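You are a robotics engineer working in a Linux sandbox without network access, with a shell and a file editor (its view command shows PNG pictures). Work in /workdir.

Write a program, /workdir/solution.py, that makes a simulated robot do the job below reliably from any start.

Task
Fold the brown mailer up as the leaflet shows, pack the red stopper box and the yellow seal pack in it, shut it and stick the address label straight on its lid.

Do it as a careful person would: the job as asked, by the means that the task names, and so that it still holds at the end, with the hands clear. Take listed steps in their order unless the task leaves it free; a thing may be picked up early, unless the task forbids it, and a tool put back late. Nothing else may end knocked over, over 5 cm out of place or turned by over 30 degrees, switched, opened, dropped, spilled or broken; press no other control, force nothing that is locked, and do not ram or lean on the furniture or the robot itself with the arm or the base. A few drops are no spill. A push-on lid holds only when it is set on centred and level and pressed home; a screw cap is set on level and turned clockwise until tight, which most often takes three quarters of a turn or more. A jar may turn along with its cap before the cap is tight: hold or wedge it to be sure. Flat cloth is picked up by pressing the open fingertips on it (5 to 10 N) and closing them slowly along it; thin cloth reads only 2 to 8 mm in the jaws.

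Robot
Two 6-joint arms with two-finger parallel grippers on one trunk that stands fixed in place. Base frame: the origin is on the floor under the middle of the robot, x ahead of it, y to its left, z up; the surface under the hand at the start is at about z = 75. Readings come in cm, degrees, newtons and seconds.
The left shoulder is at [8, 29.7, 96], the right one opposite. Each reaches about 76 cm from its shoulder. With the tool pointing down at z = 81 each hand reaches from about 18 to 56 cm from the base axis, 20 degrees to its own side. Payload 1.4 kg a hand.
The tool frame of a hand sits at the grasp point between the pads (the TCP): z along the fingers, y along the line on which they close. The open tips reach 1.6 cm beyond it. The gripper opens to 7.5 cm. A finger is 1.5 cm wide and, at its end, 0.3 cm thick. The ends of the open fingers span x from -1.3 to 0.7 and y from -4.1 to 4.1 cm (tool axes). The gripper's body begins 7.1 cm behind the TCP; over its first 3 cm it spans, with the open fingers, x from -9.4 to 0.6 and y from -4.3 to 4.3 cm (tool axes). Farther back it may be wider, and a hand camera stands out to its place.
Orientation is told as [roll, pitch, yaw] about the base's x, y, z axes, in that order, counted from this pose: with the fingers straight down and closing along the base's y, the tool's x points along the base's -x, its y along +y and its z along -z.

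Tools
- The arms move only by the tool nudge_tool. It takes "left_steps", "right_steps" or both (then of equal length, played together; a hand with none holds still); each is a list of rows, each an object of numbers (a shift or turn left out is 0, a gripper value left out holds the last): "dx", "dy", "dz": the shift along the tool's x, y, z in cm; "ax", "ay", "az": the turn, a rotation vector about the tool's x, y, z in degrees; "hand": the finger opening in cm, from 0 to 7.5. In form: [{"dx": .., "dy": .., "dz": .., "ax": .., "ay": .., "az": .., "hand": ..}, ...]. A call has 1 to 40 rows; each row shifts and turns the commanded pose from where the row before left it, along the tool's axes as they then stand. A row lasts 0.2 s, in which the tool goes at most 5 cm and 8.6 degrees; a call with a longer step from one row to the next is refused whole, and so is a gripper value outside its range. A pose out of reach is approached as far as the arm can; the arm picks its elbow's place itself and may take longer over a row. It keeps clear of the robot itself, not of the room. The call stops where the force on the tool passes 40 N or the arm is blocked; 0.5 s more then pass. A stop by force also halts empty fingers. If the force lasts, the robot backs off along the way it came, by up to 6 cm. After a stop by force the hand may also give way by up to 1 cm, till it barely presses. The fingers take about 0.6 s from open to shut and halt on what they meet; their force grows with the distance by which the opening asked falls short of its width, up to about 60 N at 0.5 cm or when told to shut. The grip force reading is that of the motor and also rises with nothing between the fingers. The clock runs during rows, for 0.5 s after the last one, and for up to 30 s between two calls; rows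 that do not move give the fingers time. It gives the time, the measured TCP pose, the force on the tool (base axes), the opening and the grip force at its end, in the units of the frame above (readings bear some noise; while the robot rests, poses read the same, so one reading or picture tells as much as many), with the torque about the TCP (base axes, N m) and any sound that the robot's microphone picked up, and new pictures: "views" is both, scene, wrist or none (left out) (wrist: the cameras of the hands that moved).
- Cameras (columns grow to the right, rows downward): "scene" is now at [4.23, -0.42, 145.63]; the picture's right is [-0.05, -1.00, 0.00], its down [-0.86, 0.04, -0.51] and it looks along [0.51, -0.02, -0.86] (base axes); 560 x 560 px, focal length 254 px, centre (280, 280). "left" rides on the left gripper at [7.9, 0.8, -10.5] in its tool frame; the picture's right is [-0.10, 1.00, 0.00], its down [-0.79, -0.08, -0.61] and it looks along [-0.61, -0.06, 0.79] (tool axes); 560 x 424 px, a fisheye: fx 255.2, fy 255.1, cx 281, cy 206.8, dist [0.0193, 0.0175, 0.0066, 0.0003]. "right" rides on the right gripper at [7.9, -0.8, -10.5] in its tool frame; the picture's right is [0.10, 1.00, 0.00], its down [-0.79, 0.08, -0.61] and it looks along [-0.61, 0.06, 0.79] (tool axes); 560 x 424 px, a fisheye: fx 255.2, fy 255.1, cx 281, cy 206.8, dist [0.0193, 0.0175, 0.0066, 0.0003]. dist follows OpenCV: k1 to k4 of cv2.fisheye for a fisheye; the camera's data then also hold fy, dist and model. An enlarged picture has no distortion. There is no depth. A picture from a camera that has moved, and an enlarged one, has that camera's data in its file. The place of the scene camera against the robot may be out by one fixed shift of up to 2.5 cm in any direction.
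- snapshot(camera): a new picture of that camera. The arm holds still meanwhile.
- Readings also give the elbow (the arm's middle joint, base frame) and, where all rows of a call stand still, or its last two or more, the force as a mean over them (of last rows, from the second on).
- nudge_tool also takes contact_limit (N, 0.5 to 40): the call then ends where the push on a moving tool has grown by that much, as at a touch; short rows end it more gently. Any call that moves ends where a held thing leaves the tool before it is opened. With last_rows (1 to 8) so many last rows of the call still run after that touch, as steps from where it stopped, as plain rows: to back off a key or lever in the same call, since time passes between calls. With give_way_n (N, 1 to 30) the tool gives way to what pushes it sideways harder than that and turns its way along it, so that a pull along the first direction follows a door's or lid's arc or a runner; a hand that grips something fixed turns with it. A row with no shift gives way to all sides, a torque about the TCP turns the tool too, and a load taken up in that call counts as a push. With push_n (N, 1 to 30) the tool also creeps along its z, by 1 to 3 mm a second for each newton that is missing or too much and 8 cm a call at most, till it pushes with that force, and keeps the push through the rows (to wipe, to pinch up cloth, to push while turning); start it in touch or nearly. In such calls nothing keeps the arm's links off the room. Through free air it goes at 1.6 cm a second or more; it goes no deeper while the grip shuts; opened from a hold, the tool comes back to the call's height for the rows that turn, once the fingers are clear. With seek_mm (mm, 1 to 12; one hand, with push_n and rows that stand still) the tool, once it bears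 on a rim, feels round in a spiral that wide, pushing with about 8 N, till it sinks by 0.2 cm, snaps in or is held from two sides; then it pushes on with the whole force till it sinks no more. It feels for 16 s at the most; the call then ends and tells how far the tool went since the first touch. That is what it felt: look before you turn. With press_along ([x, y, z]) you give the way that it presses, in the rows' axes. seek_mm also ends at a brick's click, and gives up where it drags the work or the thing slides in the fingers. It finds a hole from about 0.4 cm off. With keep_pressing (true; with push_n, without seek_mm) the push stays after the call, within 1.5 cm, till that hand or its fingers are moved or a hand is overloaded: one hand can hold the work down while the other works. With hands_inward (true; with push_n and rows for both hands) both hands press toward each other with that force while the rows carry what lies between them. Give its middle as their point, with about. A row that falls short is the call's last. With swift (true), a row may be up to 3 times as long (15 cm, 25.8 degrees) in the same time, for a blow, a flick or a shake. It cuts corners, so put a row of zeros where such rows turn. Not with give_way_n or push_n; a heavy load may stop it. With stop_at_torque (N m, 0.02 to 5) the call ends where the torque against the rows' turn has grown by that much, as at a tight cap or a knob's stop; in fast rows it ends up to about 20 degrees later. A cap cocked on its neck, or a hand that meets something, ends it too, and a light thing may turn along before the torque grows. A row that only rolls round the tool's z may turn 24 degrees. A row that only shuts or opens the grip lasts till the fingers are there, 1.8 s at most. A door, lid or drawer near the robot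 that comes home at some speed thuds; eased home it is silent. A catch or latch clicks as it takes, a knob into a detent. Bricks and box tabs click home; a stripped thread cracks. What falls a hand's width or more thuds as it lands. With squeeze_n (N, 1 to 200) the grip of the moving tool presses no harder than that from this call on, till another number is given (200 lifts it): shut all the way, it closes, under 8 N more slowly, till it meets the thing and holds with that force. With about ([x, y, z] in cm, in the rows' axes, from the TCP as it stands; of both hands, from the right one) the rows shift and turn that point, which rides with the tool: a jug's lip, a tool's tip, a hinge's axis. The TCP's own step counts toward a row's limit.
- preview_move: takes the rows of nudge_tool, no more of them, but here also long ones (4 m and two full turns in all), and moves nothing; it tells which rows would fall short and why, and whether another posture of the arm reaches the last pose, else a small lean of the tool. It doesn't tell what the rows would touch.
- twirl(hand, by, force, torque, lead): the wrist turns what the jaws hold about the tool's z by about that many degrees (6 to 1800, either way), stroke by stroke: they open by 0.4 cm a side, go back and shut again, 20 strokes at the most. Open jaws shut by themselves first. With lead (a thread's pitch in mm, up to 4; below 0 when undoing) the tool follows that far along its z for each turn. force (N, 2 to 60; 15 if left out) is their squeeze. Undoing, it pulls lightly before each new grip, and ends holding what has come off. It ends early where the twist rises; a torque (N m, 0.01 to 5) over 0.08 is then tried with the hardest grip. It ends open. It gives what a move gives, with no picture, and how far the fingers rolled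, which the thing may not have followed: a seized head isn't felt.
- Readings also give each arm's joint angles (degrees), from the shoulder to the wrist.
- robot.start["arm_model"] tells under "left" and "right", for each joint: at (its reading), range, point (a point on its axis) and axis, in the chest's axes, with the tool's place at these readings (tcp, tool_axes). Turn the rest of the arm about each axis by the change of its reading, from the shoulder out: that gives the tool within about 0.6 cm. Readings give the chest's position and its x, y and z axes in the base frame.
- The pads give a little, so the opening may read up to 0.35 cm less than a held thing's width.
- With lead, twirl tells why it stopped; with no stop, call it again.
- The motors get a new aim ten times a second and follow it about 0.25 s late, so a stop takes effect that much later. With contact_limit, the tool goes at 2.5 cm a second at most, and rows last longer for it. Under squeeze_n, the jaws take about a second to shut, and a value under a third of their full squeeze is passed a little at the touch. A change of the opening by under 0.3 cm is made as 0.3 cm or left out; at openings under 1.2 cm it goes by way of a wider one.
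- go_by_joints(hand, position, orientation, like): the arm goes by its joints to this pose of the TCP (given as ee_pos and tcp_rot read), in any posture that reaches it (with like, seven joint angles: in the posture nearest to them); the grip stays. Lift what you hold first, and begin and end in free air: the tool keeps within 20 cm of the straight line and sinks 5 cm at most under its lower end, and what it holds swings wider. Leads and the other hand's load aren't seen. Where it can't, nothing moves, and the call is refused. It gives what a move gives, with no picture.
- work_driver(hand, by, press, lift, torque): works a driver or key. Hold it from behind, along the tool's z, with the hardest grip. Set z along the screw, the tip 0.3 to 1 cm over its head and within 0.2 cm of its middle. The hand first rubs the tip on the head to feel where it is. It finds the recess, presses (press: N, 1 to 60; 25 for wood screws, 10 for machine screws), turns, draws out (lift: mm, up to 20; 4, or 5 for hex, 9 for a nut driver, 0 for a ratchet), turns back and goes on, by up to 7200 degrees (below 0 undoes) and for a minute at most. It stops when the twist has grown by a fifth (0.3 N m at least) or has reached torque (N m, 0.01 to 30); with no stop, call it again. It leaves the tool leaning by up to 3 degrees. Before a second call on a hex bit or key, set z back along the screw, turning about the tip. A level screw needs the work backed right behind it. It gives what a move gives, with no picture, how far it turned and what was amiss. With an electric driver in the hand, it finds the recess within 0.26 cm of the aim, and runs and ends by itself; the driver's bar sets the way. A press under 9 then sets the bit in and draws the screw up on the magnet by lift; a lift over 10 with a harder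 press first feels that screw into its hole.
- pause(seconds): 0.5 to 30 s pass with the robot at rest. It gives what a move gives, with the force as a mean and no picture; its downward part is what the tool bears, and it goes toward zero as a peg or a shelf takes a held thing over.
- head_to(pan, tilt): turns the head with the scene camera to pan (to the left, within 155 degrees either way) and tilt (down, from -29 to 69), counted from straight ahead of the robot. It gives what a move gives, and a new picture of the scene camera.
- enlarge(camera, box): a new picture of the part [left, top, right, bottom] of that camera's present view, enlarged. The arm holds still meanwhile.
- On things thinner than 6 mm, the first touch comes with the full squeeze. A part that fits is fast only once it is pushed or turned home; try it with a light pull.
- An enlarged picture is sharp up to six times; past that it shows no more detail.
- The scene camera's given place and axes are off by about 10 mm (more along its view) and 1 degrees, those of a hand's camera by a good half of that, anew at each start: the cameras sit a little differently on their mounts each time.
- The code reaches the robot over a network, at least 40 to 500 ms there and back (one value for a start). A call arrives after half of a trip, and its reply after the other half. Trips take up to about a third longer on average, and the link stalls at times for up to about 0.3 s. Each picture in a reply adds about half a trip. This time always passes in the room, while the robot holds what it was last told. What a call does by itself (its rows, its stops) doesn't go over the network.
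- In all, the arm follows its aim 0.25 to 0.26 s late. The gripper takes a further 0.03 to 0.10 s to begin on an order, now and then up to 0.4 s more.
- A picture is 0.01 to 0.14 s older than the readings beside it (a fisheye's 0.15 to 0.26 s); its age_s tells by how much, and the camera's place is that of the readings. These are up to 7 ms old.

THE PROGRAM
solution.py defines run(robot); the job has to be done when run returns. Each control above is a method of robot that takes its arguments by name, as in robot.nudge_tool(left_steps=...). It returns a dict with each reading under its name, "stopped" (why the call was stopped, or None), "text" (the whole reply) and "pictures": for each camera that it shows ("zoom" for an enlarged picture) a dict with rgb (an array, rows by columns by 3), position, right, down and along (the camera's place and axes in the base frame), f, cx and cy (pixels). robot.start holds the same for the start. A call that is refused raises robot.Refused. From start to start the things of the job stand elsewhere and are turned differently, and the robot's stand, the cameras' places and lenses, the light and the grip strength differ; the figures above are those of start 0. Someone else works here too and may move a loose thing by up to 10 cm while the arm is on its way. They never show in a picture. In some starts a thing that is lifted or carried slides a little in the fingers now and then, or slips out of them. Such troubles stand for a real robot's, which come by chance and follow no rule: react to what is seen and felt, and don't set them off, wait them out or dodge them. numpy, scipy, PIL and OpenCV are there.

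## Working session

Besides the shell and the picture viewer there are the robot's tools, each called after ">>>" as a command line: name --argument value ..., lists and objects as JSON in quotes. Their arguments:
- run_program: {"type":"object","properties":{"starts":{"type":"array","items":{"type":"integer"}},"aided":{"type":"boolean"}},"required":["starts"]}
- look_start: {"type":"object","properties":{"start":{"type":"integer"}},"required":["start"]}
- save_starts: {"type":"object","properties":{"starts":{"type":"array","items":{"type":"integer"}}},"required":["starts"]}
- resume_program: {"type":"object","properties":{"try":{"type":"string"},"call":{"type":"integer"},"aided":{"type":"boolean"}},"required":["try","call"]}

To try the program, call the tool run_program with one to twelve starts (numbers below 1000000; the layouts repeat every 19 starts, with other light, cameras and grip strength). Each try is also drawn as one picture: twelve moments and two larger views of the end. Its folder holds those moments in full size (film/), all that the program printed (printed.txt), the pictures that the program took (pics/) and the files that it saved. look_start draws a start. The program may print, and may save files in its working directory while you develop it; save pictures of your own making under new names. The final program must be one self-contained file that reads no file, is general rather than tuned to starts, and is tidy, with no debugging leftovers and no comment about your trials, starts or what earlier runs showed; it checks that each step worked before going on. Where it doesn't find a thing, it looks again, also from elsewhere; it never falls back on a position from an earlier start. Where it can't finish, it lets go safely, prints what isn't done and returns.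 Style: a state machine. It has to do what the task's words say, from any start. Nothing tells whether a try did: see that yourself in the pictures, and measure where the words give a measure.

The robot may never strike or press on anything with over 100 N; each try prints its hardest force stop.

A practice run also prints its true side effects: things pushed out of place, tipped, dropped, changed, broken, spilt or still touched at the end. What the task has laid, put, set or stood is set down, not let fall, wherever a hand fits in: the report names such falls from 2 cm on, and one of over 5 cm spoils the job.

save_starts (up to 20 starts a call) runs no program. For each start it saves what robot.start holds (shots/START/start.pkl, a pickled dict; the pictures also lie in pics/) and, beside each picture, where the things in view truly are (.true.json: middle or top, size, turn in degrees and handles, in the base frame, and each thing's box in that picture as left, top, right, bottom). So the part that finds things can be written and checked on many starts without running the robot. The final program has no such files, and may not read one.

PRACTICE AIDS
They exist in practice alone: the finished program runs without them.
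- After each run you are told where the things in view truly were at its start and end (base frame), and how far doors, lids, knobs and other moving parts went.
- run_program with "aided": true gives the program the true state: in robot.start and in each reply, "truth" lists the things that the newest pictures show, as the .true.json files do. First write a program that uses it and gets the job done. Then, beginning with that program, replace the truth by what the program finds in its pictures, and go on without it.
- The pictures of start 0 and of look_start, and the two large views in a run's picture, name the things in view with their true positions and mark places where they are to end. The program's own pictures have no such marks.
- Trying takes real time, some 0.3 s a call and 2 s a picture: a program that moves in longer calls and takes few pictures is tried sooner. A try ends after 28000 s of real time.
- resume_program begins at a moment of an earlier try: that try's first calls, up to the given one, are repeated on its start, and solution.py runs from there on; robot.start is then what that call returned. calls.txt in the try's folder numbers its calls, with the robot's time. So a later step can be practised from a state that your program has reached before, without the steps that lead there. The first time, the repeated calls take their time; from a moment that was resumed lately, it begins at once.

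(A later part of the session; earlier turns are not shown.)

```bash
cd /workdir/dev; cat /tmp/w3.py; echo ------; cat /tmp/g1.py; echo ------; cat s1.py; echo -----; cat s2.py; echo ----; cat /tmp/t_s1.py; echo ----; cat wd.py; echo; echo ---; cat lay.py
```

```text
exec(open('/workdir/dev/wd.py').read());QUIET=1;np.set_printoptions(suppress=True,linewidth=200)
def apex(V,P):
    corner=P.p+P.R@LOW_CORNER;across=P.R[:,1];up=unit(np.cross(across,corner-V.position));up*=np.sign(up@P.R[:,2])
    a,b=np.meshgrid(np.arange(-2.5,1.5,.04),np.arange(-1.6,1.61,.04),indexing='ij');G=corner+a[...,None]*up+b[...,None]*across
    l=V.sample(V.light,G);dark=l<(np.percentile(l,8)+np.percentile(l,70))/2;parts,_=ndimage.label(dark);finger=parts==np.bincount(parts[0][parts[0]>0]).argmax()
    top=np.flatnonzero(finger.any(1))[-1];return G[top-3:top+1][finger[top-3:top+1]].mean(0)+up*.06,corner
I=[]
for d in sorted(glob.glob('/workdir/runs/03[45]*')):
    L=pickle.load(open(d+'/log.pkl','rb'));r3=L[2][2];m=[t for t in r3['truth'] if t['name']=='brown mailer'][0];T=Shape(vec(*m['centre'][:2],75),turn(EZ,m['yaw']+90),{})
    F=Fake(r3,r3['pictures']['scene']);A=Arms(F);E=Eyes(A);E.wide();F.queue=[L[3][2]];B=E.find_blank();E.correct(T.M@B.M.T,B.origin,T.origin);O={h:[] for h in SIDE};M={h:[] for h in SIDE};Q={h:[] for h in SIDE}
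    for i,(n,k,r) in enumerate(L):
        if n!='snapshot': continue
        h=k['camera'];A.now.update(r);pic=r['pictures'][h];P=A.pose(h);V=View(pic,NOFIX,E.view(pic).arms,E.tint)
        S=refine(V,T,(2,2,1,4,4,4),{},(1.5,1.2,1,.8,.6,.4,.25))[0];S,dd=refine(V,S,(2,2,2,4,4,4),{},(.25,.15,.1,.1));met,cnt=support(V,S).sum(1)
        R=T.M@S.M.T;t=T.origin-R@S.origin;seen,c=apex(V,P);M[h].append((seen-c)@P.R);tcp=R@(P.p+seen-c)+t;O[h].append(tcp-P.p);Q[h].append(met/cnt)
        if len(O[h]) in (2,3,9):
            z=E.view(L[i+1][2]['pictures']['zoom']);wedge=np.array([(x,s*y,zz) for zz,y in ((1.6,0.2),(-1.2,0.7),(-5.9,2.2)) for x in (0.6,zz-2.2) for s in (1,-1)])
            u,v=z.project(A.point(h,TIP)).astype(int);im=cv2.resize(z.picture['rgb'][v-60:v+40,u-50:u+50],None,fx=2,fy=2,interpolation=cv2.INTER_CUBIC);im=np.uint8(255*(im/255.)**.7)
            for col,pp,RR in (((255,0,0),P.p,P.R),((0,255,0),tcp,R@P.R)):
                q=(z.project(pp+wedge@RR.T)-(u-50,v-60)+.5)*2;cv2.polylines(im,[cv2.convexHull(q.astype(np.int32))],True,col)
            I.append(im)
    for h in SIDE: print(d[-8:],h[0],'mount',np.round(np.mean(M[h],0),2),np.round(np.std(M[h],0),2),'tcp off',np.round(np.mean(O[h],0),2),'sd',np.round(np.std(O[h],0),2),'met',np.round(Q[h],1))
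sheet(I,6)
------
exec(open('/workdir/dev/wd.py').read());from lay import layouts
L=layouts()
class R0: start={h+k:v for h in SIDE for k,v in (('_ee_pos',[30,25*SIDE[h],99]),('_tcp_rot',[0,0,0]),('_opening',0))}
A=Arms(R0)
def grasps(item,hand):
    length,width,height=item.size
    G=ground((-length/2,.1),(length/2+.01,height+.01),.25)[...,:2].reshape(-1,2);faces=[put(np.c_[G[:,0],np.full(len(G),s*width/2),G[:,1]],item.place) for s in (1,-1)]
    out=[]
    for lean,end,askew,roll,back in itertools.product((30,22,40,10,0,-10,46,52),(0,180),(0,12,-12,22,-22),(0,8,-8),(0,1.5,3,4)):
        M=turn(EZ,item.place[2]+end);R=M@turn(EZ,askew)@turn(EY,-lean)@turn(EX,roll)@DOWN
        tip=put(EZ*(.8+3.3*abs(R[2,1])),item.place)-back*M[:,0];P=Pose(tip-R@TIP,R,7.5)
        if joints_for(hand,P.p,R)[1]<3 or not A.reaches(hand,P,3): continue
        c,r=pose_balls(hand,P);clear=(c[:,2]-r)[-16]-75
        ok=1
        for f in faces:
            x,y,z=((f-P.p)@R).T;inb=(z<1.6)&(x<.6)&(x>z-2.2)
            if inb.sum()<10 or np.abs(y[inb]).max()>3.45: ok=0
        if ok: out.append((abs(lean-30)/10+abs(askew)/8+abs(roll)/4+back/1.5,lean,askew,roll,back,round(clear,1)))
    return sorted(out)
for k,T in L.items():
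    o=[]
    for n in SIZES:
        if n not in T: o.append(n[0]+' unseen');continue
        it=Item(vec(*T[n]['centre'][:2],T[n]['yaw']),SIZES[n]);g=grasps(it,'left');h='L'
        if not g: g=grasps(it,'right');h='R'
        o.append('%s %s %s %d %s'%(n[0],np.round(it.place).astype(int).tolist(),h,len(g),g[0][1:] if g else ''))
    m=T['brown mailer'];print(k,[round(x) for x in m['centre'][:2]],round(wrap(m['yaw']+90)),' | '.join(o).replace('np.float64',''))
------
def zoom(A,c,p,size):
    d=np.array(p)-c['position'];u=c['cx']+c['f']*(d@c['right'])/(d@c['along']);v=c['cy']+c['f']*(d@c['down'])/(d@c['along']);k=size/2*c['f']/(d@c['along'])
    return A.call('enlarge',camera='scene',box=[int(u-k),int(v-k),int(u-k)+int(2*k),int(v-k)+int(2*k)])
def place_of(A):
    m=[t for t in A.now['truth'] if t['name']=='brown mailer'][0];return vec(*m['centre'][:2],wrap(m['yaw']+90))
def stroke(A,pair,start,goal,points):
    def pegs(place,out=0,height=0,squeeze=0,down=0,drag=None):
        spots={h:peg_spot(peg,place,out)+EZ*height for h,peg in zip(SIDE,pair)};P={}
        for (h,spot),peg in zip(spots.items(),pair):
            F=squeeze*unit(spots[OTHER[h]]-spot)-down*EZ
            if drag is not None: F=F+2.2*unit(peg_spot(peg,drag)-spot+1e-6)
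            P[h]=pushing(h,peg_pose(h,spot),F,spot)
        return P
    def both(*L,**k): A.move({h:[P[h] for P in L] for h in SIDE},**k)
    for h in SIDE: A.go(h,*A.way_to(h,pegs(start,2.5,5)[h],points))
    both(pegs(start,2.5,1.3),speed=2);both(pegs(start,2.5,0,0,5),pegs(start,0,0,3.5,5),speed=.6);note('engaged',*[A.point(h,LOW_CORNER)-peg_spot(p,start) for h,p in zip(SIDE,pair)])
    S=between(start,goal);both(*[pegs(a,0,0,1,5.5,2*a-b) for a,b in zip(S[1:],S)],speed=1.2,spin=5);note('arrived',*[A.point(h,LOW_CORNER)-peg_spot(p,goal) for h,p in zip(SIDE,pair)])
    both(pegs(goal,1,0,0,1),pegs(goal,1.5,2),pegs(goal,1.5,7),speed=1.5)
def run(robot):
    robot=Logged(robot);A=Arms(robot)
    try:
        floor=np.array([(x,y,83.) for x in range(20,80,3) for y in range(-60,60,3)])
        for h in SIDE: A.go(h,*A.way_to(h,parking(h),floor))
        cam=A.call('head_to',pan=0,tilt=62)['pictures']['scene'];T={t['name']:t for t in A.now['truth']};P=place_of(A)
        for n in ('red stopper box','yellow seal pack','address label'):
            if n in T: zoom(A,cam,T[n]['centre'],24)
        l=T['address label'];F=block_points(vec(*l['centre'])+turn(EZ,l['yaw']+90)@EX*4.2,l['yaw'],(12,12,7.5));room=Room(rectangle({0:20,1:25,3:19,4:24,5:16,8:27,10:17,12:20,13:15,15:17,17:31.5,18:17}[min(LAY,key=lambda k:np.abs(LAY[k]-P).sum())],90,-70,50),F)
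        mid=put(vec(8,0,0),P);zoom(A,cam,mid,68);pts=np.vstack([F,put(FLAT,P)])
        spots=put(np.array([(u,v,0) for u in np.arange(-9,29,1.) for v in np.arange(-21,22,1.) if (abs(u)<=2.5) or (abs(v)<=5 and -9<u<27) or (abs(v)<=11 and abs(u)<=9)]),P)
        for rnd,(want,touch) in enumerate((((36,22),0),((50,3),1))):
            S={}
            for h,s in SIDE.items():
                for spot in sorted(spots,key=lambda q:np.linalg.norm(q[:2]-(want[0],P[1]+s*want[1]))):
                    R=turn(EX,-s*35)@turn(EY,-10)@DOWN;pose=Pose(spot+EZ*1.8-R@TIP,R,0)
                    if room.admits(h,pose,2,10) and all(gap(pose_balls(h,pose),pose_balls(k,q))>4 and np.linalg.norm(q.p-pose.p)>9 for k,q in S.items()): S[h]=pose;break
            for h in S: A.go(h,*A.way_to(h,S[h],pts))
            zoom(A,cam,mid,68)
            if touch:
                A.move({h:[pushing(h,shifted(S[h],-EZ*1.5),-4*EZ,S[h].p)] for h in S},speed=.5);zoom(A,cam,mid,68);A.move({h:[shifted(S[h],EZ*3)] for h in S})
        for i in range(4):
            if np.abs((P-vec(36,3,0))/vec(2,2,5)).max()<1: break
            pair,goal=shoves(room,P,vec(36,3,0))[0]
            note('stroke',pair,P,goal);stroke(A,pair,P,goal,np.vstack([F,put(FLAT,P)]));zoom(A,cam,put(vec(8,0,0),goal),68);P=place_of(A)
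    except Trouble as e: note('TROUBLE',e)
    finally: save_log()
-----
POSTURES=(((34,10,10),(0,10,4)),((44,8,10),(0,30,15)),((38,14,10),(0,40,30)),((42,10,12),(90,25,0)),((33,12,10),(-60,0,0)),((34,6,10),(90,0,45,20)),((46,10,10),(0,0,38)),((42,9,10),(30,45,3)),((36,4,4),(0,35,10)))
def run(robot):
    robot=Logged(robot);A=Arms(robot);E=Eyes(A)
    try:
        floor=np.array([(x,y,83. if y<-20 else 76) for x in range(20,80,2) for y in range(-60,60,2)])
        for h in SIDE: A.go(h,*A.way_to(h,parking(h),floor))
        E.wide();B=E.find_blank()
        for h in SIDE:
            S=Side.of(h,vec(0,0,0))
            for spot,lean in POSTURES:
                P=S.tip(spot,lean,0)
                A.go(h,*A.way_to(h,P,floor));A.call('snapshot',camera=h);E.close(A.point(h,TIP),30)
            A.go(h,*A.way_to(h,parking(h),floor))
    except Trouble as e: note('TROUBLE',e)
    finally: save_log()
----
import sys,os;sys.path.insert(0,'/workdir/dev');os.chdir('/tmp')
import sim,numpy as np
from lay import layouts
G={};exec(open('/workdir/solution.py').read(),G)
for k in map(int,sys.argv[1:]):
    T=layouts()[k];m=T['brown mailer'];S=sim.Sim(c=m['centre'][:2],yaw=m['yaw']+90,mu=.5,mut=.5);S.shot=lambda *a,**k:None;r0=S.reply
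    def reply():
        r=r0();r['truth'].append(T['address label'])
        for h in sim.SIDE: r[h+'_joint angles']=np.insert(np.degrees(S.d.qpos[S.j[h]]),2,0)
        return r
    S.reply=reply;S.start=reply();open('log.txt','w');G['run'](S);print(k,''.join(l for l in open('log.txt') if '   . ' not in l),S.touched())
----
# wide pictures of run 032/033 with truth; Replay = fake arms that emulate zooms by upscaling
import pickle,glob,sys,time;sys.path.insert(0,"/workdir/dev")
from build import source
exec(source(['fin/a_core.py','fin/b_shape.py','fin/c_arms.py','fin/d_plan.py','fin/e_eyes.py']))
QUIET=0
def note(*a):
    if not QUIET: print('   ',*['%.2f'%x if isinstance(x,float) else np.round(x,1) if isinstance(x,np.ndarray) else x for x in a])
NOFIX=(np.eye(3),np.zeros(3))
def wides():
    out=[]
    for d in sorted(glob.glob('/workdir/runs/032*')):
        L=pickle.load(open(d+'/log.pkl','rb'));r=[r for n,k,r in L if n=='head_to'][0]
        out.append((int(d.split('start')[1])%19,r['pictures']['scene'],{t['name']:t for t in r['truth']},r))
    return out
class Fake:
    Refused=KeyError
    def __init__(s,r,pic): s.start=r;s.pic=pic;s.queue=[]
    def head_to(s,**k): return dict(pictures=dict(scene=s.pic))
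    def enlarge(s,camera,box):
        if s.queue: return s.queue.pop(0)
        l,t,r,b=box;p=dict(s.pic);k=560/(r-l);p.update(rgb=cv2.resize(p['rgb'][t:b,l:r],(560,560),interpolation=cv2.INTER_CUBIC),f=p['f']*k,cx=(p['cx']-l)*k,cy=(p['cy']-t)*k);return dict(pictures=dict(zoom=p))
def sheet(I,cols,size=None,out='/tmp/a.png'):
    if size: I=[cv2.resize(i,(size,int(size*i.shape[0]/i.shape[1])),interpolation=cv2.INTER_AREA) for i in I]
    I=list(I);I+=[I[0]*0]*(-len(I)%cols)
    cv2.imwrite(out,np.vstack([np.hstack(I[i:i+cols]) for i in range(0,len(I),cols)])[...,::-1])

---
import json,glob,numpy as np
def layouts():
    out={}
    for s in range(19):
        T={}
        for f in glob.glob('/workdir/shots/%d/pics/*.true.json'%s):
            t=json.load(open(f));t=t if type(t)==list else t.get('things',t)
            for x in t: T[x['name']]=x
        out[s]=T
    return out
```

```bash
cd /workdir/dev; cat feas.py; echo -----; cat core.py | head -230; echo ----; cat sim.py
```

```text
from core import *
from guard import body_room,arm_room
exec(open('exp0.py').read());exec(open('f2.py').read())
def ear_grip(f,a,b):
    u,z=arc(4.2,a,-4.0);return (f.p(6.15+u,9.48,z+.12),f.R(0,0,b),0)
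def keys(name,L,R,b=4):
    U=8.5;K=[]
    if name=='ears':
        for f in (L,R): K+=[(f.h,x) for x in (f.way((U,5.5,.25),(0,15,b)),f.way((U,5.5,10),(0,15,b)),f.way((U,16.4,0),(0,7,b),7.5,1),f.way((U,16.4,7),(0,7,b),7.5,1),f.way((U,13.6,4),(0,-18,b),7.5,1),f.way((U,16.6,.3),(0,35,b)),f.way((U,5.5,.8),(0,5,b)))]
    if name=='front':
        Q=(90,0,45,20);K=[('left',ear_grip(L,0,25)),('left',about(ear_grip(L,0,25),L.p(13,0,0),turn(L.M@EY,12))),('left',L.way((2.5,2.5,0),(25,20,8))),('left',L.way((2.5,2.5,10),(25,20,8)))]+[('right',R.way(p,Q,7.5,-1)) for p in ((-15,2,7),(-14.5,2,1.1),(-6,2,6),(0,2,1),(-8,2,8))]
    if name=='fears':
        for f in (L,R): K+=[(f.h,x) for x in (ear_pose(f,10,7.5,2.7,10,-1.8),ear_pose(f,10,7.5,2.7,3.8,-1.8),ear_pose(f,90,0),ear_pose(f,160,0),ear_pose(f,90,3,z=9))]
        K+=[('right',ear_grip(R,0,25)),('left',ear_grip(L,0,-2))]
    if name=='back':
        K+=[('left',about(ear_grip(L,0,-2),L.p(6.15,0,0),turn(L.M@-EY,a))) for a in (0,38)]+[('right',ear_grip(R,30,-2))]
    if name in('lside','rside'):
        f,g=(L,R) if name=='lside' else (R,L)
        K+=[(f.h,x) for x in [f.way((-.5,26,2.5),(0,40,15)),f.way((-.5,27,8),(0,40,15))]+[f.way((-.5,w,z),(0,t,32),o,-1) for w,z,t,o in ((19.7,7.4,42,2),(12,11.3,45,6.7),(8.7,11,45,6.7))]+[f.way((-.5,10,4.4),(0,8,32),5.4,1),f.way((1.5,9.5,1),(0,0,38))]]
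        if name=='lside': P=about(ear_grip(R,30,-2),R.p(6.15,0,0),turn(L.M@-EY,58));K+=[('right',P),('right',about(P,R.p(0,9.8,0),turn(EX,12)))]
        else: P=L.way((0,9.5,3),(0,0,32));K+=[('left',P),('left',about(P,L.p(0,9.8,0),turn(EX,-20)))]
    return K
def worst(name,x,y,yaw=0,**k):
    o,M=vec(x,y,75),turn(EZ,yaw);K=keys(name,Frame('left',o,M),Frame('right',o,M),**k)
    return min(min(joints_for(h,P[0],P[1])[1],body_room(h,P[0],P[1])[0]*5) for h,P in K)
if __name__=='__main__':
  for name,k in (('ears',{}),('ears',dict(b=14)),('front',{}),('fears',{}),('back',{}),('lside',{}),('rside',{})):
    print(name,k,' y=',*['%4d'%y for y in range(12,-10,-3)])
    for x in range(45,29,-2):
        r=[worst(name,x,y,**k) for y in range(12,-10,-3)]
        if max(r)>0: print('  x',x,*['%4.0f'%v for v in r])
-----
import numpy as np
import cv2
from scipy.spatial.transform import Rotation
from scipy.optimize import least_squares
from scipy import ndimage
from scipy.spatial import cKDTree
from scipy.spatial.distance import cdist

SIDE = {"left": 1, "right": -1}
OTHER = {"left": "right", "right": "left"}
DOWN = np.diag([-1.0, 1.0, -1.0])
EX, EY, EZ = np.eye(3)


def vec(*a):
    return np.array(a, float)


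def unit(v):
    return np.asarray(v, float) / np.linalg.norm(v)


def turn(axis, degrees):
    return cv2.Rodrigues(np.asarray(axis, float) * np.radians(degrees))[0]


def rotvec(R):
    return Rotation.from_matrix(R).as_rotvec(degrees=True)


def from_rotvec(v):
    return Rotation.from_rotvec(v, degrees=True).as_matrix()


def from_rpy(rpy):
    return Rotation.from_euler("xyz", rpy, degrees=True).as_matrix() @ DOWN


def to_rpy(R):
    return Rotation.from_matrix(R @ DOWN).as_euler("xyz", degrees=True)


def wrap(a):
    return (a + 180.0) % 360.0 - 180.0


def axes(z, x):
    """Tool axes with the fingers along z and the tool's x as near to x as can be."""
    z = unit(z)
    x = unit(np.asarray(x, float) - z * np.dot(x, z))
    return np.column_stack([x, np.cross(z, x), z])


JOINT_LOW = vec(-148, -88, 2, -88, 2, -118)
JOINT_HIGH = vec(173, 118, 175, 88, 178, 118)


def joints_for(hand, p, R):
    """Joint angles that put the TCP at p with axes R, and the least room (degrees) to a limit."""
    s = SIDE[hand]
    w = p - 16.63 * R[:, 2] - 4.4 * R[:, 0] - vec(6, 30 * s, 96)
    az = np.arctan2(w[1], w[0])
    radial, lateral = vec(np.cos(az), np.sin(az), 0), vec(-np.sin(az), np.cos(az), 0)
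    z = R[:, 2]
    q6 = np.arccos(np.clip(-s * z @ lateral, -1, 1))
    pitch = np.arctan2(z @ radial, z[2]) % (2 * np.pi)
    x0 = radial * np.cos(pitch) - EZ * np.sin(pitch)
    q7 = s * np.arctan2(-np.cross(x0, R[:, 0]) @ z, x0 @ R[:, 0])
    r, h = w @ radial - 2 - 7.4 * np.sin(pitch), w[2] - 7.4 * np.cos(pitch)
    upper, fore, bend = 26.4, np.hypot(24.5, 6), np.arctan2(6, 24.5)
    d = np.hypot(r, h)
    c = (d * d - upper ** 2 - fore ** 2) / (2 * upper * fore)
    elbow = np.arccos(np.clip(c, -1, 1))
    q2 = np.arctan2(r, h) - np.arctan2(fore * np.sin(elbow), upper + fore * np.cos(elbow))
    q4 = elbow + bend
    q = np.degrees([-s * az, q2, q4, pitch - q2 - q4, q6, q7])
    room = min((q - JOINT_LOW).min(), (JOINT_HIGH - q).min(), (upper + fore - d) * 10)
    return q, room


def chain(hand, q):
    """Points on and axes of the six joints, and the TCP's place and axes."""
    s = SIDE[hand]
    steps = (vec(6, 30 * s, 96), vec(2, 0, 0), vec(0, 0, 26.4), vec(-6, 0, 24.5), vec(0, 0, 7.4), vec(0, 0, 0))
    hinges = (-s * EZ, EY, EY, EY, -s * EX, EY)
    p, R, points, dirs = np.zeros(3), np.eye(3), [], []
    for step, hinge, angle in zip(steps, hinges, q):
        p = p + R @ step
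        points.append(p)
        dirs.append(R @ hinge)
        R = R @ turn(hinge, angle)
    return np.array(points), np.array(dirs), p + R @ vec(4.4, -16.63 * s, 0), R @ axes(-s * EY, EX)


STIFFNESS = vec(80, 80, 80, 10, 10, 10)


def pushing(hand, p, R, force, point):
    """The pose to ask for, so that the soft arm stands at (p, R) and pushes with force at point."""
    q, _ = joints_for(hand, p, R)
    points, dirs, p0, R0 = chain(hand, q)
    torque = np.cross(dirs, (point - points) / 100) @ force
    _, _, p1, R1 = chain(hand, q + np.degrees(torque / STIFFNESS))
    return p + p1 - p0, R1 @ R0.T @ R


TABLE = 75.0
CARD = 0.25
TIP = vec(0, 0, 1.6)


def rectangle(u0, u1, v0, v1):
    return [(u0, v0), (u1, v0), (u1, v1), (u0, v1)]


def cut_out():
    """The blank's panels: parent, a point on the crease, its axis and the outline (u to the lid, v to the left)."""
    tuck = [(25.24, 8.25), (29.6, 8.25), (31.15, 7.6), (31.8, 6.05)]
    ear = [(6.45, 9.48), (6.45, 14.75), (6.8, 15.1), (11.4, 15.1), (12.8, 12.65), (13, 9.48)]
    wing = [(13.5, 8.7), (14.1, 10.7), (15.3, 12.2), (16.9, 13.7), (18.6, 14.85), (22.4, 14.85), (24.55, 8.7)]
    panels = {
        "base": (None, (0, 0), EX, rectangle(-6.15, 6.15, -9.83, 9.83)),
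        "front wall": ("base", (-6.15, 0), EY, rectangle(-13.15, -6.15, -9.48, 9.48)),
        "back wall": ("base", (6.15, 0), -EY, rectangle(6.15, 13.23, -9.48, 9.48)),
        "lid": ("back wall", (13.23, 0), -EY, rectangle(13.23, 25.24, -8.7, 8.7)),
        "tuck flap": ("lid", (25.24, 0), -EY, tuck + [(u, -v) for u, v in tuck[::-1]]),
    }
    for hand, s in SIDE.items():
        for name, parent, v0, outline in (
                ("front ear", "front wall", 9.48, [(-u, v) for u, v in ear]),
                ("back ear", "back wall", 9.48, ear),
                ("lid wing", "lid", 8.7, wing),
                ("outer wall", "base", 9.83, rectangle(-6.27, 6.27, 9.83, 16.92)),
                ("wall top", hand + " outer wall", 16.92, rectangle(-5.85, 5.85, 16.92, 17.6)),
                ("inner wall", hand + " wall top", 17.6, [(-5.85, 17.6), (5.85, 17.6), (5.55, 24.35), (-5.55, 24.35)])):
            panels[f"{hand} {name}"] = (parent, (0, s * v0), s * EX, [(u, s * v) for u, v in outline])
    return {name: (parent, vec(*point, 0), axis, np.c_[outline, np.zeros(len(outline))])
            for name, (parent, point, axis, outline) in panels.items()}


PANELS = cut_out()


def fill(outline, step=1.2):
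    """Points all over a flat outline."""
    low, high = outline.min(0), outline.max(0)
    grid = [(u, v, 0) for u in np.arange(low[0], high[0], step) for v in np.arange(low[1], high[1], step)]
    shape = outline[:, :2].astype(np.float32)
    inside = [p for p in grid if cv2.pointPolygonTest(shape, (float(p[0]), float(p[1])), False) > 0]
    rim = [np.linspace(a, b, int(np.linalg.norm(b - a) / step) + 2) for a, b in zip(outline, np.roll(outline, -1, 0))]
    return np.vstack([np.reshape(inside, (-1, 3))] + rim)


FILLED = {name: fill(panel[3]) for name, panel in PANELS.items()}


def placements(origin, M, angles):
    """For each panel, the turn and shift that take it from the flat blank into the room."""
    placed = {"base": (M, origin + M[:, 2] * CARD / 2)}
    for name, (parent, point, axis, _) in list(PANELS.items())[1:]:
        R, t = placed[parent]
        bend = turn(axis, angles.get(name, 0))
        placed[name] = (R @ bend, t + R @ (point - bend @ point))
    return placed


def block_points(centre, yaw, size):
    """Points on the top and the sides of a block that stands on the table."""
    a, b, height = size
    top = fill(np.c_[rectangle(-a / 2, a / 2, -b / 2, b / 2), np.zeros(4)], 1.5)
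    rim = top[(np.abs(top[:, 0]) > a / 2 - 0.01) | (np.abs(top[:, 1]) > b / 2 - 0.01)]
    points = np.vstack([top + EZ * height] + [rim + EZ * z for z in np.arange(1, height - 0.5, 1.5)])
    return points @ turn(EZ, yaw).T + vec(*centre[:2], TABLE)


def hand_balls(opening):
    """Balls (x, y, z, radius in tool axes) that cover the fingers, the body and the camera."""
    balls = []
    for s in (1, -1):
        for z, thick in ((1.2, 0.3), (0, 0.6), (-1.5, 0.9), (-3.2, 1.6), (-5, 2.4), (-7, 2.8)):
            radius = max(0.5, thick / 2)
            for x in np.linspace(0.6 - radius, z - 2.2 + radius, int((2.8 - z) / (1.6 * radius)) + 1):
                balls.append((x, s * (opening + thick) / 2, z, radius))
    balls += [(x, y, -9, 1.9) for x in np.linspace(-7.8, -1, 4) for y in (-2.8, 0, 2.8)]
    balls += [(-4.4, 0, z, 3.3) for z in (-12, -15)]
    balls += [(2, 0, -11, 1), (4, 0, -11, 1), (6, 0, -11, 1), (8.8, 0, -11.6, 2.6)]
    return np.array(balls)


def arm_balls(hand, q, opening):
    """Centres and radii of balls that cover the hand, the wrist and the arm, in this order."""
    points, _, p, R = chain(hand, q)
    balls = hand_balls(opening)
    links = [np.linspace(points[5], points[3], 3), np.linspace(points[3], points[2], 7)[1:],
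             np.linspace(points[2], points[1], 7)[1:]]
    centres = np.vstack([p + balls[:, :3] @ R.T] + links)
    return centres, np.r_[balls[:, 3], [3.8] * 3, [3.7] * 12]


def own_room(centres, radii, hand):
    """How far an arm's balls keep from the robot's deck, its shoulder and its own upper arm."""
    moving, size = centres[:-6], radii[:-6]
    dx, dz = moving[:, 0] - 13.5, moving[:, 2] - 84
    deck = np.hypot(np.maximum(dx, 0), np.maximum(dz, 0)) + np.minimum(np.maximum(dx, dz), 0) - size
    fixed = np.vstack([centres[-6:], vec(6, 30 * SIDE[hand], 88)])
    arm = cdist(moving[:-6], fixed).min(1) - size[:-6] - 3.7
    return min(deck.min() - 2.5, arm.min() - 1)


class Obstacles:
    """What one arm has to keep clear of."""

    def __init__(self, hand, points, other_arm):
        self.hand, self.tree, self.other_arm = hand, cKDTree(points), other_arm

    def room(self, q, opening):
        centres, radii = arm_balls(self.hand, q, opening)
        things = (self.tree.query(centres, distance_upper_bound=12)[0] - radii).min()
        table = (centres[:, 2] - radii).min() - TABLE
        others, sizes = self.other_arm
        arms = (cdist(centres, others) - radii[:, None] - sizes).min() - 1.5
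        return min(things, table, arms, own_room(centres, radii, self.hand), 8)

    def route(self, start, goal, opening, want=3.0):
        """Joint angles to pass on the way from start to goal, and by how much the route is too tight."""
        ends = [(q, chain(self.hand, q), self.room(q, opening)) for q in (start, goal)]

        def pinch(a, b, give_up):
            worst = 0
            steps = np.linspace(a, b, int(np.abs(b - a).max() / 4) + 3)
----
"""Own rough replica of robot + blank, same call interface as the real robot."""
import mujoco, numpy as np, cv2
from core import *
from guard import body_room,arm_room
T=.25
def prism(name,pts,z0=-T/2,z1=T/2):
    v=[(a/100,b/100,z/100) for a,b in pts for z in (z0,z1)]
    return '<mesh name="%s" vertex="%s"/>'%(name,' '.join('%g %g %g'%p for p in v))
def rect(u0,u1,v0,v1): return [(u0,v0),(u1,v0),(u1,v1),(u0,v1)]
def panels():
    P={}  # name: parent, hinge point(u,v), axis, outline, hinge length
    P['front wall']=('',(-6.15,0),(0,1,0),rect(-13.15,-6.3,-9.5,9.5),19)
    P['back wall']=('',(6.15,0),(0,-1,0),rect(6.3,13.23,-9.5,9.5),19)
    P['lid']=('back wall',(13.23,0),(0,-1,0),rect(13.3,25.24,-8.7,8.7),17.4)
    P['tuck flap']=('lid',(25.24,0),(0,-1,0),[(25.3,-8.25),(29.6,-8.25),(31.1,-7.6),(31.8,-6.05),(31.8,6.05),(31.1,7.6),(29.6,8.25),(25.3,8.25)],16.5)
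    for h,s in SIDE.items():
        m=lambda L:[(a,s*b) for a,b in L]
        ear=[(6.45,9.55),(6.45,14.75),(6.8,15.1),(11.4,15.1),(12.8,12.65),(13,9.55)]
        P[h+' front ear']=('front wall',(-9,s*9.48),(s,0,0),m([(-a,b) for a,b in ear]),6.5)
        P[h+' back ear']=('back wall',(9,s*9.48),(s,0,0),m(ear),6.5)
        P[h+' outer wall']=('',(0,s*9.83),(s,0,0),m(rect(-6.27,6.27,9.9,16.92)),12.3)
        P[h+' wall top']=(h+' outer wall',(0,s*16.92),(s,0,0),m(rect(-5.85,5.85,17.05,17.47)),11.7)
        P[h+' inner wall']=(h+' wall top',(0,s*17.6),(s,0,0),m([(-5.85,17.7),(5.85,17.7),(5.55,24.5),(-5.55,24.5)]),11.7)
        P[h+' lid wing']=('lid',(19,s*8.7),(s,0,0),m([(13.5,8.75),(14.1,10.7),(15.3,12.2),(16.9,13.7),(18.6,14.85),(22.4,14.85),(24.55,8.75)]),11)
    return P
P=panels()
def f3(v,k=100): return ' '.join('%g'%(x/k) for x in v)
class Sim:
    class Refused(Exception): pass
    def __init__(s,c=(36,0),yaw=0,mu=.75,mut=.75,kk=.065,back=14,items=(),extra='',seed=0,err=0,hi=172,load=0,muc=.4):
        s.back=back;s.set=np.zeros(len(P));s.snap=.22;rng=np.random.default_rng(seed);A=[];names=[]
        def body(n):
            par,hp,ax,out,L=P[n];pp=P[par][1] if par else (0,0);id=n.replace(' ','_')
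            A.append(prism(id,[(a-hp[0],b-hp[1]) for a,b in out]))
            top=100 if 'wall top' in n else 114 if 'inner' in n else hi
            return '<body name="%s" pos="%s"><joint name="%s" axis="%s" stiffness="%g" damping="%g" armature="2e-5" range="-90 %g"/><geom class="card" type="mesh" mesh="%s"/>%s</body>'%(id,f3((hp[0]-pp[0],hp[1]-pp[1],0)),id,f3(ax,1),kk*L,kk*L*.02,top,id,''.join(body(k) for k in P if P[k][0]==n)+('<site name="%stab" pos="%s"/>'%(n.split()[0],f3((0,SIDE[n.split()[0]]*7.05,0)))+''.join('<geom class="card" type="box" pos="%s" size="%s"/>'%(f3((k*3.25,SIDE[n.split()[0]]*6.68,0)),f3((1.15,.5,T/2))) for k in (1,-1)) if 'inner' in n else ''))
        blank='<body name="blank" pos="%s" euler="0 0 %g"><freejoint/>%s%s</body>'%(f3((c[0],c[1],75.125)),yaw,''.join('<geom class="card" type="box" pos="%s" size="%s"/>'%(f3((u,v,0)),f3((a,b,T/2))) for u,v,a,b in [(0,0,6.15,8.85)]+[(u,k*v,a,b) for k in (1,-1) for u,v,a,b in ((0,9.55,6.15,.2),(0,9.1,1.95,.25),(5.325,9.1,.825,.25),(-5.325,9.1,.825,.25))]),''.join(body(k) for k in P if P[k][0]=='')+''.join('<site name="%sslot" pos="%s"/>'%(h,f3((0,sg*9.15,.04))) for h,sg in SIDE.items()))
        arms='';act='';eq=''.join('<connect site1="%stab" site2="%sslot" active="false" solref=".01 1"/>'%(h,h) for h in SIDE)
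        sec=[(1.6,-.5,.5,.15),(1.5,-.68,.6,.26),(-1.2,-3.4,.6,.75),(-5.9,-8.1,.6,2.8),(-7.1,-9.3,.6,2.8)]
        for sg in (1,-1):
            for nm,idx in (('a',(0,1,2)),('b',(2,3,4))):
                v=[(x,sg*y,sec[i][0]) for i in idx for x in sec[i][1:3] for y in ((.04,.04+sec[i][3]) if i==0 else (0,sec[i][3]))]
                A.append('<mesh name="f%s%d" vertex="%s"/>'%(nm,sg+1,' '.join(f3(p) for p in v)))
        for h,sg in SIDE.items():
            steps=((6,30*sg,96),(2,0,0),(0,0,26.4),(-6,0,24.5),(0,0,7.4),(0,0,0));hs=(-sg*EZ,EY,EY,EY,-sg*EX,EY)
            ct='contype="%d" conaffinity="%d"'%((2,5) if sg>0 else (4,3))
            G=['','<geom type="capsule" fromto="0 0 0.05 0 0 .264" size=".035" %s rgba=".9 .9 .9 1" mass="1"/>'%ct,'<geom type="capsule" fromto="-.06 0 0.02 -.06 0 .245" size=".033" %s rgba=".9 .9 .9 1" mass="1"/>'%ct,'<geom type="capsule" fromto="0 0 0 0 0 .074" size=".038" %s rgba=".3 .3 .3 1" mass=".4"/>'%ct,'','']
            x=''
            for i in range(6):
                x+='<body name="%s%d" pos="%s" gravcomp="1"><inertial pos="0 0 %g" mass="%g" diaginertia=".002 .002 .002"/><joint name="%s%d" axis="%s" armature="%g" damping="%g" frictionloss="%g"/>%s'%(h,i,f3(steps[i]),(0,.13,.12,.04,0,0)[i],(.3,1.2,1,.4,.3,.1)[i],h,i,f3(hs[i],1),.03 if i<3 else .003,6 if i<3 else .7,.45 if i<3 else .06,G[i])
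                act+='<position joint="%s%d" kp="%g"/>'%(h,i,STIFFNESS[i])
            R=axes(-sg*EY,EX)@from_rotvec(rng.normal(0,1,3)*2*err);q=Rotation.from_matrix(R).as_quat(scalar_first=True)
            col='rgba="%s 1"'%('.35 .35 .55' if sg>0 else '.35 .5 .35')
            x+='<body name="%s" pos="%s" quat="%s" gravcomp="1">'%(h,f3(vec(4.4,-16.63*sg,0)+rng.normal(0,1,3)*.15*err),f3(q,1))
            x+='<geom name="%s body" type="box" pos="%s" size="%s" mass=".3" %s %s/>'%(h,f3((-4.4,0,-8.4)),f3((5,4.3,1.3)),ct,col)
            x+='<geom name="%s motor" type="capsule" fromto="%s %s" size=".03" mass=".3" %s %s/>'%(h,f3((-4.4,0,-11)),f3((-4.4,0,-17)),ct,col)
            x+='<geom name="%s stalk" type="capsule" fromto="%s %s" size=".007" mass=".01" %s %s/>'%(h,f3((0,0,-11)),f3((8.5,.8*sg,-11.5)),ct,col)
            x+='<geom name="%s cam" type="box" pos="%s" euler="0 -37 0" size="%s" mass=".03" %s %s/>'%(h,f3((8.7,.8*sg,-11.5)),f3((1.8,1.8,1.5)),ct,col)
            for k in (1,-1):
                x+='<body gravcomp="1"><joint name="%sf%d" type="slide" axis="0 %d 0" range="0 .0375" damping="300" armature="1"/>'%(h,k+1,k)+''.join('<geom name="%s finger%s%d" type="mesh" mesh="f%s%d" mass=".03" friction="%g .01 .0001" condim="4" priority="1" %s %s/>'%(h,n,k+1,n,k+1,mu,ct,col) for n in 'ab')+'</body>'
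            arms+=x+'</body>'*7
            act+='<position joint="%sf2" kp="48000" forcerange="-120 120"/>'%h
            eq+='<joint joint1="%sf0" joint2="%sf2" solref=".004 1"/>'%(h,h)
        xml='''<mujoco><option timestep="0.001" cone="elliptic" impratio="40" integrator="implicitfast"/><default><geom solref=".004 1" solimp=".98 .995 .001" friction="%g"/><default class="card"><geom density="%g" rgba=".8 .6 .35 1"/></default></default><asset>%s</asset><worldbody><geom name="table" type="plane" pos="0 0 .75" size="1 1 .1" priority="1" friction="%g" rgba=".6 .6 .62 1"/>%s%s%s</worldbody><equality>%s</equality><actuator>%s</actuator></mujoco>'''%(muc,160,''.join(A),mut,blank,arms,extra,eq,act)
        s.m=m=mujoco.MjModel.from_xml_string(xml);s.d=d=mujoco.MjData(m)
        m.body_mass[m.body('blank').id]+=load
        s.adr=np.array([m.joint(n.replace(' ','_')).qposadr[0] for n in P])
        s.jid=np.array([m.joint(n.replace(' ','_')).id for n in P]);s.k0=m.jnt_stiffness[s.jid].copy()
        s.j={h:np.array([m.joint('%s%d'%(h,i)).qposadr[0] for i in range(6)]) for h in SIDE}
        s.a={'left':0,'right':7};s.cmd={};s.open={};s.frames=[];s.film=0;s.touch={};s.view=dict(az=200,el=35,size=50)
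        for h,sg in SIDE.items(): s.put(h,vec(28,25*sg,97),DOWN,7.5)
        s.start=s.reply()
    def put(s,h,p,R,o):
        q=np.radians(joints_for(h,p,R)[0]);d=s.d;d.qpos[s.j[h]]=q;d.ctrl[s.a[h]:s.a[h]+7]=np.r_[q,o/200]
        for k in (0,2): d.qpos[s.m.joint('%sf%d'%(h,k)).qposadr[0]]=o/200
        s.cmd[h]=(p,R);s.open[h]=o;mujoco.mj_forward(s.m,d)
    def fold(s,**k):
        for n,a in k.items():
            for i,name in enumerate(P):
                if name.endswith(n.replace('_',' ')): s.d.qpos[s.adr[i]]=np.radians(a[0] if type(a)==tuple else a);r=a[1] if type(a)==tuple else a;s.m.qpos_spring[s.adr[i]]=np.radians(r);s.set[i]=np.radians(r/.58+14)
        mujoco.mj_forward(s.m,s.d);s.start=s.reply()
    def run(s,t,to=None):
        m,d=s.m,s.d;n=max(1,int(round(t/.02)));c0=d.ctrl.copy();y=np.radians(s.back)
        for i in range(n):
            if to is not None:
                d.ctrl[:]=c0+(to-c0)*(i+1)/n
            for _ in range(4):
                mujoco.mj_step(m,d,5)
                q=d.qpos[s.adr];r0=m.qpos_spring[s.adr];s.set=np.maximum(s.set,q);sb=y+.42*np.maximum(0,s.set-y)
                m.qpos_spring[s.adr]=np.clip(r0,q-sb,q+sb);m.jnt_stiffness[s.jid]=s.k0*y/sb
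            for k,(h,sg) in enumerate(SIDE.items()):
                if not d.eq_active[k] and np.linalg.norm(d.site(h+'tab').xpos-d.site(h+'slot').xpos)<s.snap/100: d.eq_active[k]=1;s.touch['CLICK',h]=1
            if i%5==0:
                f=np.zeros(6)
                for k in range(d.ncon):
                    c=d.contact[k];a,b=[m.geom(g).name or m.body(m.geom_bodyid[g]).name for g in c.geom]
                    if any(m.geom_contype[g]>1 for g in c.geom):
                        mujoco.mj_contactForce(m,d,k,f);key=tuple(sorted(x[:-1] if 'finger' in x else x for x in (a,b)));s.touch[key]=max(s.touch.get(key,0),f[0])
    def reply(s):
        d=s.d;r={'time':round(d.time,1),'stopped':None,'text':'','pictures':{}}
        for h in SIDE:
            q=np.degrees(d.qpos[s.j[h]]);pts,dirs,p,R=chain(h,q)
            J=np.c_[np.cross(dirs,(p-pts)/100),dirs];w=np.linalg.lstsq(J,STIFFNESS*(np.radians(q)-d.ctrl[s.a[h]:s.a[h]+6]),rcond=None)[0]
            r.update({h+'_ee_pos':list(np.round(p,2)),h+'_tcp_rot':list(to_rpy(R)),h+'_ft_force':np.round(w[:3],1).tolist(),h+'_moment':np.round(w[3:],2).tolist(),h+'_opening':round(200*d.joint(h+'f2').qpos[0],2),h+'_grasp_force':0})
        b=d.body('blank');R=b.xmat.reshape(3,3)
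        r['truth']=[dict(name='brown mailer',centre=np.round(b.xpos*100,1).tolist(),yaw=round(np.degrees(np.arctan2(R[1,0],R[0,0]))-90),tilt=round(np.degrees(np.arccos(min(1,R[2,2])))))]+[dict(name='brown mailer '+n,now=np.degrees(d.qpos[a])) for n,a in zip(P,s.adr)]
        return r
    def nudge_tool(s,left_steps=None,right_steps=None,squeeze_n=None,**k):
        rows={h:r for h,r in (('left',left_steps),('right',right_steps)) if r};short={}
        if squeeze_n:
            for h in rows: s.m.actuator_forcerange[s.a[h]+6]=np.array([-2,2])*min(60,squeeze_n)
        for i in range(len(next(iter(rows.values())))):
            to=s.d.ctrl.copy();t=.2
            for h,rr in rows.items():
                w=rr[i];p,R=s.cmd[h];dp=vec(*[w.get(k,0) for k in ('dx','dy','dz')]);dr=vec(*[w.get(k,0) for k in ('ax','ay','az')])
                if np.linalg.norm(dp)>5 or np.linalg.norm(dr)>8.6: raise s.Refused('long row')
                p=p+R@dp;R=R@from_rotvec(dr);q,room=joints_for(h,p,R)
                if room<-2: short[h+' hand out of reach']=(np.round(p,1).tolist(),np.round(q).tolist());continue
                s.cmd[h]=(p,R);to[s.a[h]:s.a[h]+6]=np.radians(q)
                if 'hand' in w:
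                    o=w['hand']
                    if o!=s.open[h] and not dp.any() and not dr.any(): t=.8
                    s.open[h]=o;s.d.ctrl[s.a[h]+6]=to[s.a[h]+6]=o/200 if o>0 else -.002
            if i%2==0 or i==len(rr)-1:
                for h in rows:
                    d,k=body_room(h,*s.cmd[h])
                    if d<0: key=('!GUARD '+h,'-'.join(k));s.touch[key]=max(s.touch.get(key,0),-d*10+.3)
                d,k=arm_room(s.cmd['left'],s.cmd['right'],s.open['left'],s.open['right'])
                if d<2: key=('!ARMS','-'.join(k));s.touch[key]=max(s.touch.get(key,0),(2-d)*10+.3)
            s.run(t,to)
            if s.film and i%s.film==0: s.shot()
            if short: break
        s.run(.5);r=s.reply();r.update(short);return r
    def pause(s,seconds): s.run(seconds);return s.reply()
    def head_to(s,**k):
        r=s.reply();r['pictures']['scene']=dict(position=vec(4,0,146),right=-EY,down=vec(-.86,0,-.51),along=vec(.51,0,-.86),f=250,cx=280,cy=280);return r
    def enlarge(s,**k): s.shot();return s.reply()
    def draw(s,az=200,el=35,size=50,at=None,n=330):
        m,d=s.m,s.d;c=(d.body('blank').xpos*100+EZ*6) if at is None else np.array(at,float)
        a,e=np.radians([az,el]);w=-vec(np.cos(a)*np.cos(e),np.sin(a)*np.cos(e),np.sin(e));r=unit(np.cross(w,EZ));dn=np.cross(w,r)
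        D=150;g=(np.arange(n)/n-.5)*size/D;V=w+g[None,:,None]*r+g[:,None,None]*dn;V=V.reshape(-1,3);V/=np.linalg.norm(V,axis=1)[:,None]
        gid=np.zeros(n*n,np.int32);dist=np.zeros(n*n);N=np.zeros(n*n*3)
        mujoco.mj_multiRay(m,d,(c-w*D)/100,V.ravel(),None,1,-1,gid,dist,N,n*n,10)
        sh=.55+.45*np.abs(N.reshape(-1,3)@unit(vec(-.3,.45,.85)));im=(m.geom_rgba[gid,:3]*sh[:,None]*255).reshape(n,n,3);G=gid.reshape(n,n)
        im[(G!=np.roll(G,1,0))|(G!=np.roll(G,1,1))]*=.55
        return np.ascontiguousarray(im.astype(np.uint8))
    def shot(s,label='',**k):
        im=s.draw(**{**s.view,**k});cv2.putText(im,'%.1f %s'%(s.d.time,label),(3,12),0,.42,(255,255,0));s.frames.append(im)
    def sheet(s,cols=4,sl=slice(None),out='/tmp/a.png'):
        F=s.frames[sl];F=F+[np.zeros_like(F[0])]*(-len(F)%cols)
        cv2.imwrite(out,np.vstack([np.hstack(F[i:i+cols]) for i in range(0,len(F),cols)])[:,:,::-1])
    def state(s):
        import copy
        return dict(qpos=s.d.qpos.copy(),ctrl=s.d.ctrl.copy(),eq=s.d.eq_active.copy(),spring=s.m.qpos_spring.copy(),set=s.set.copy(),cmd=dict(s.cmd),open=dict(s.open),fr=s.m.actuator_forcerange.copy(),t=s.d.time)
    def restore(s,a):
        s.d.qpos[:]=a['qpos'];s.d.qvel[:]=0;s.d.ctrl[:]=a['ctrl'];s.d.eq_active[:]=a['eq'];s.m.qpos_spring[:]=a['spring'];s.set=a['set'].copy();s.cmd=dict(a['cmd']);s.open=dict(a['open']);s.m.actuator_forcerange[:]=a['fr'];s.d.time=a['t']
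        mujoco.mj_forward(s.m,s.d);s.start=s.reply()
    def touched(s):
        t=', '.join('%s|%s %.0f'%(a,b,f) for (a,b),f in s.touch.items() if f>.2);s.touch={};return t
```

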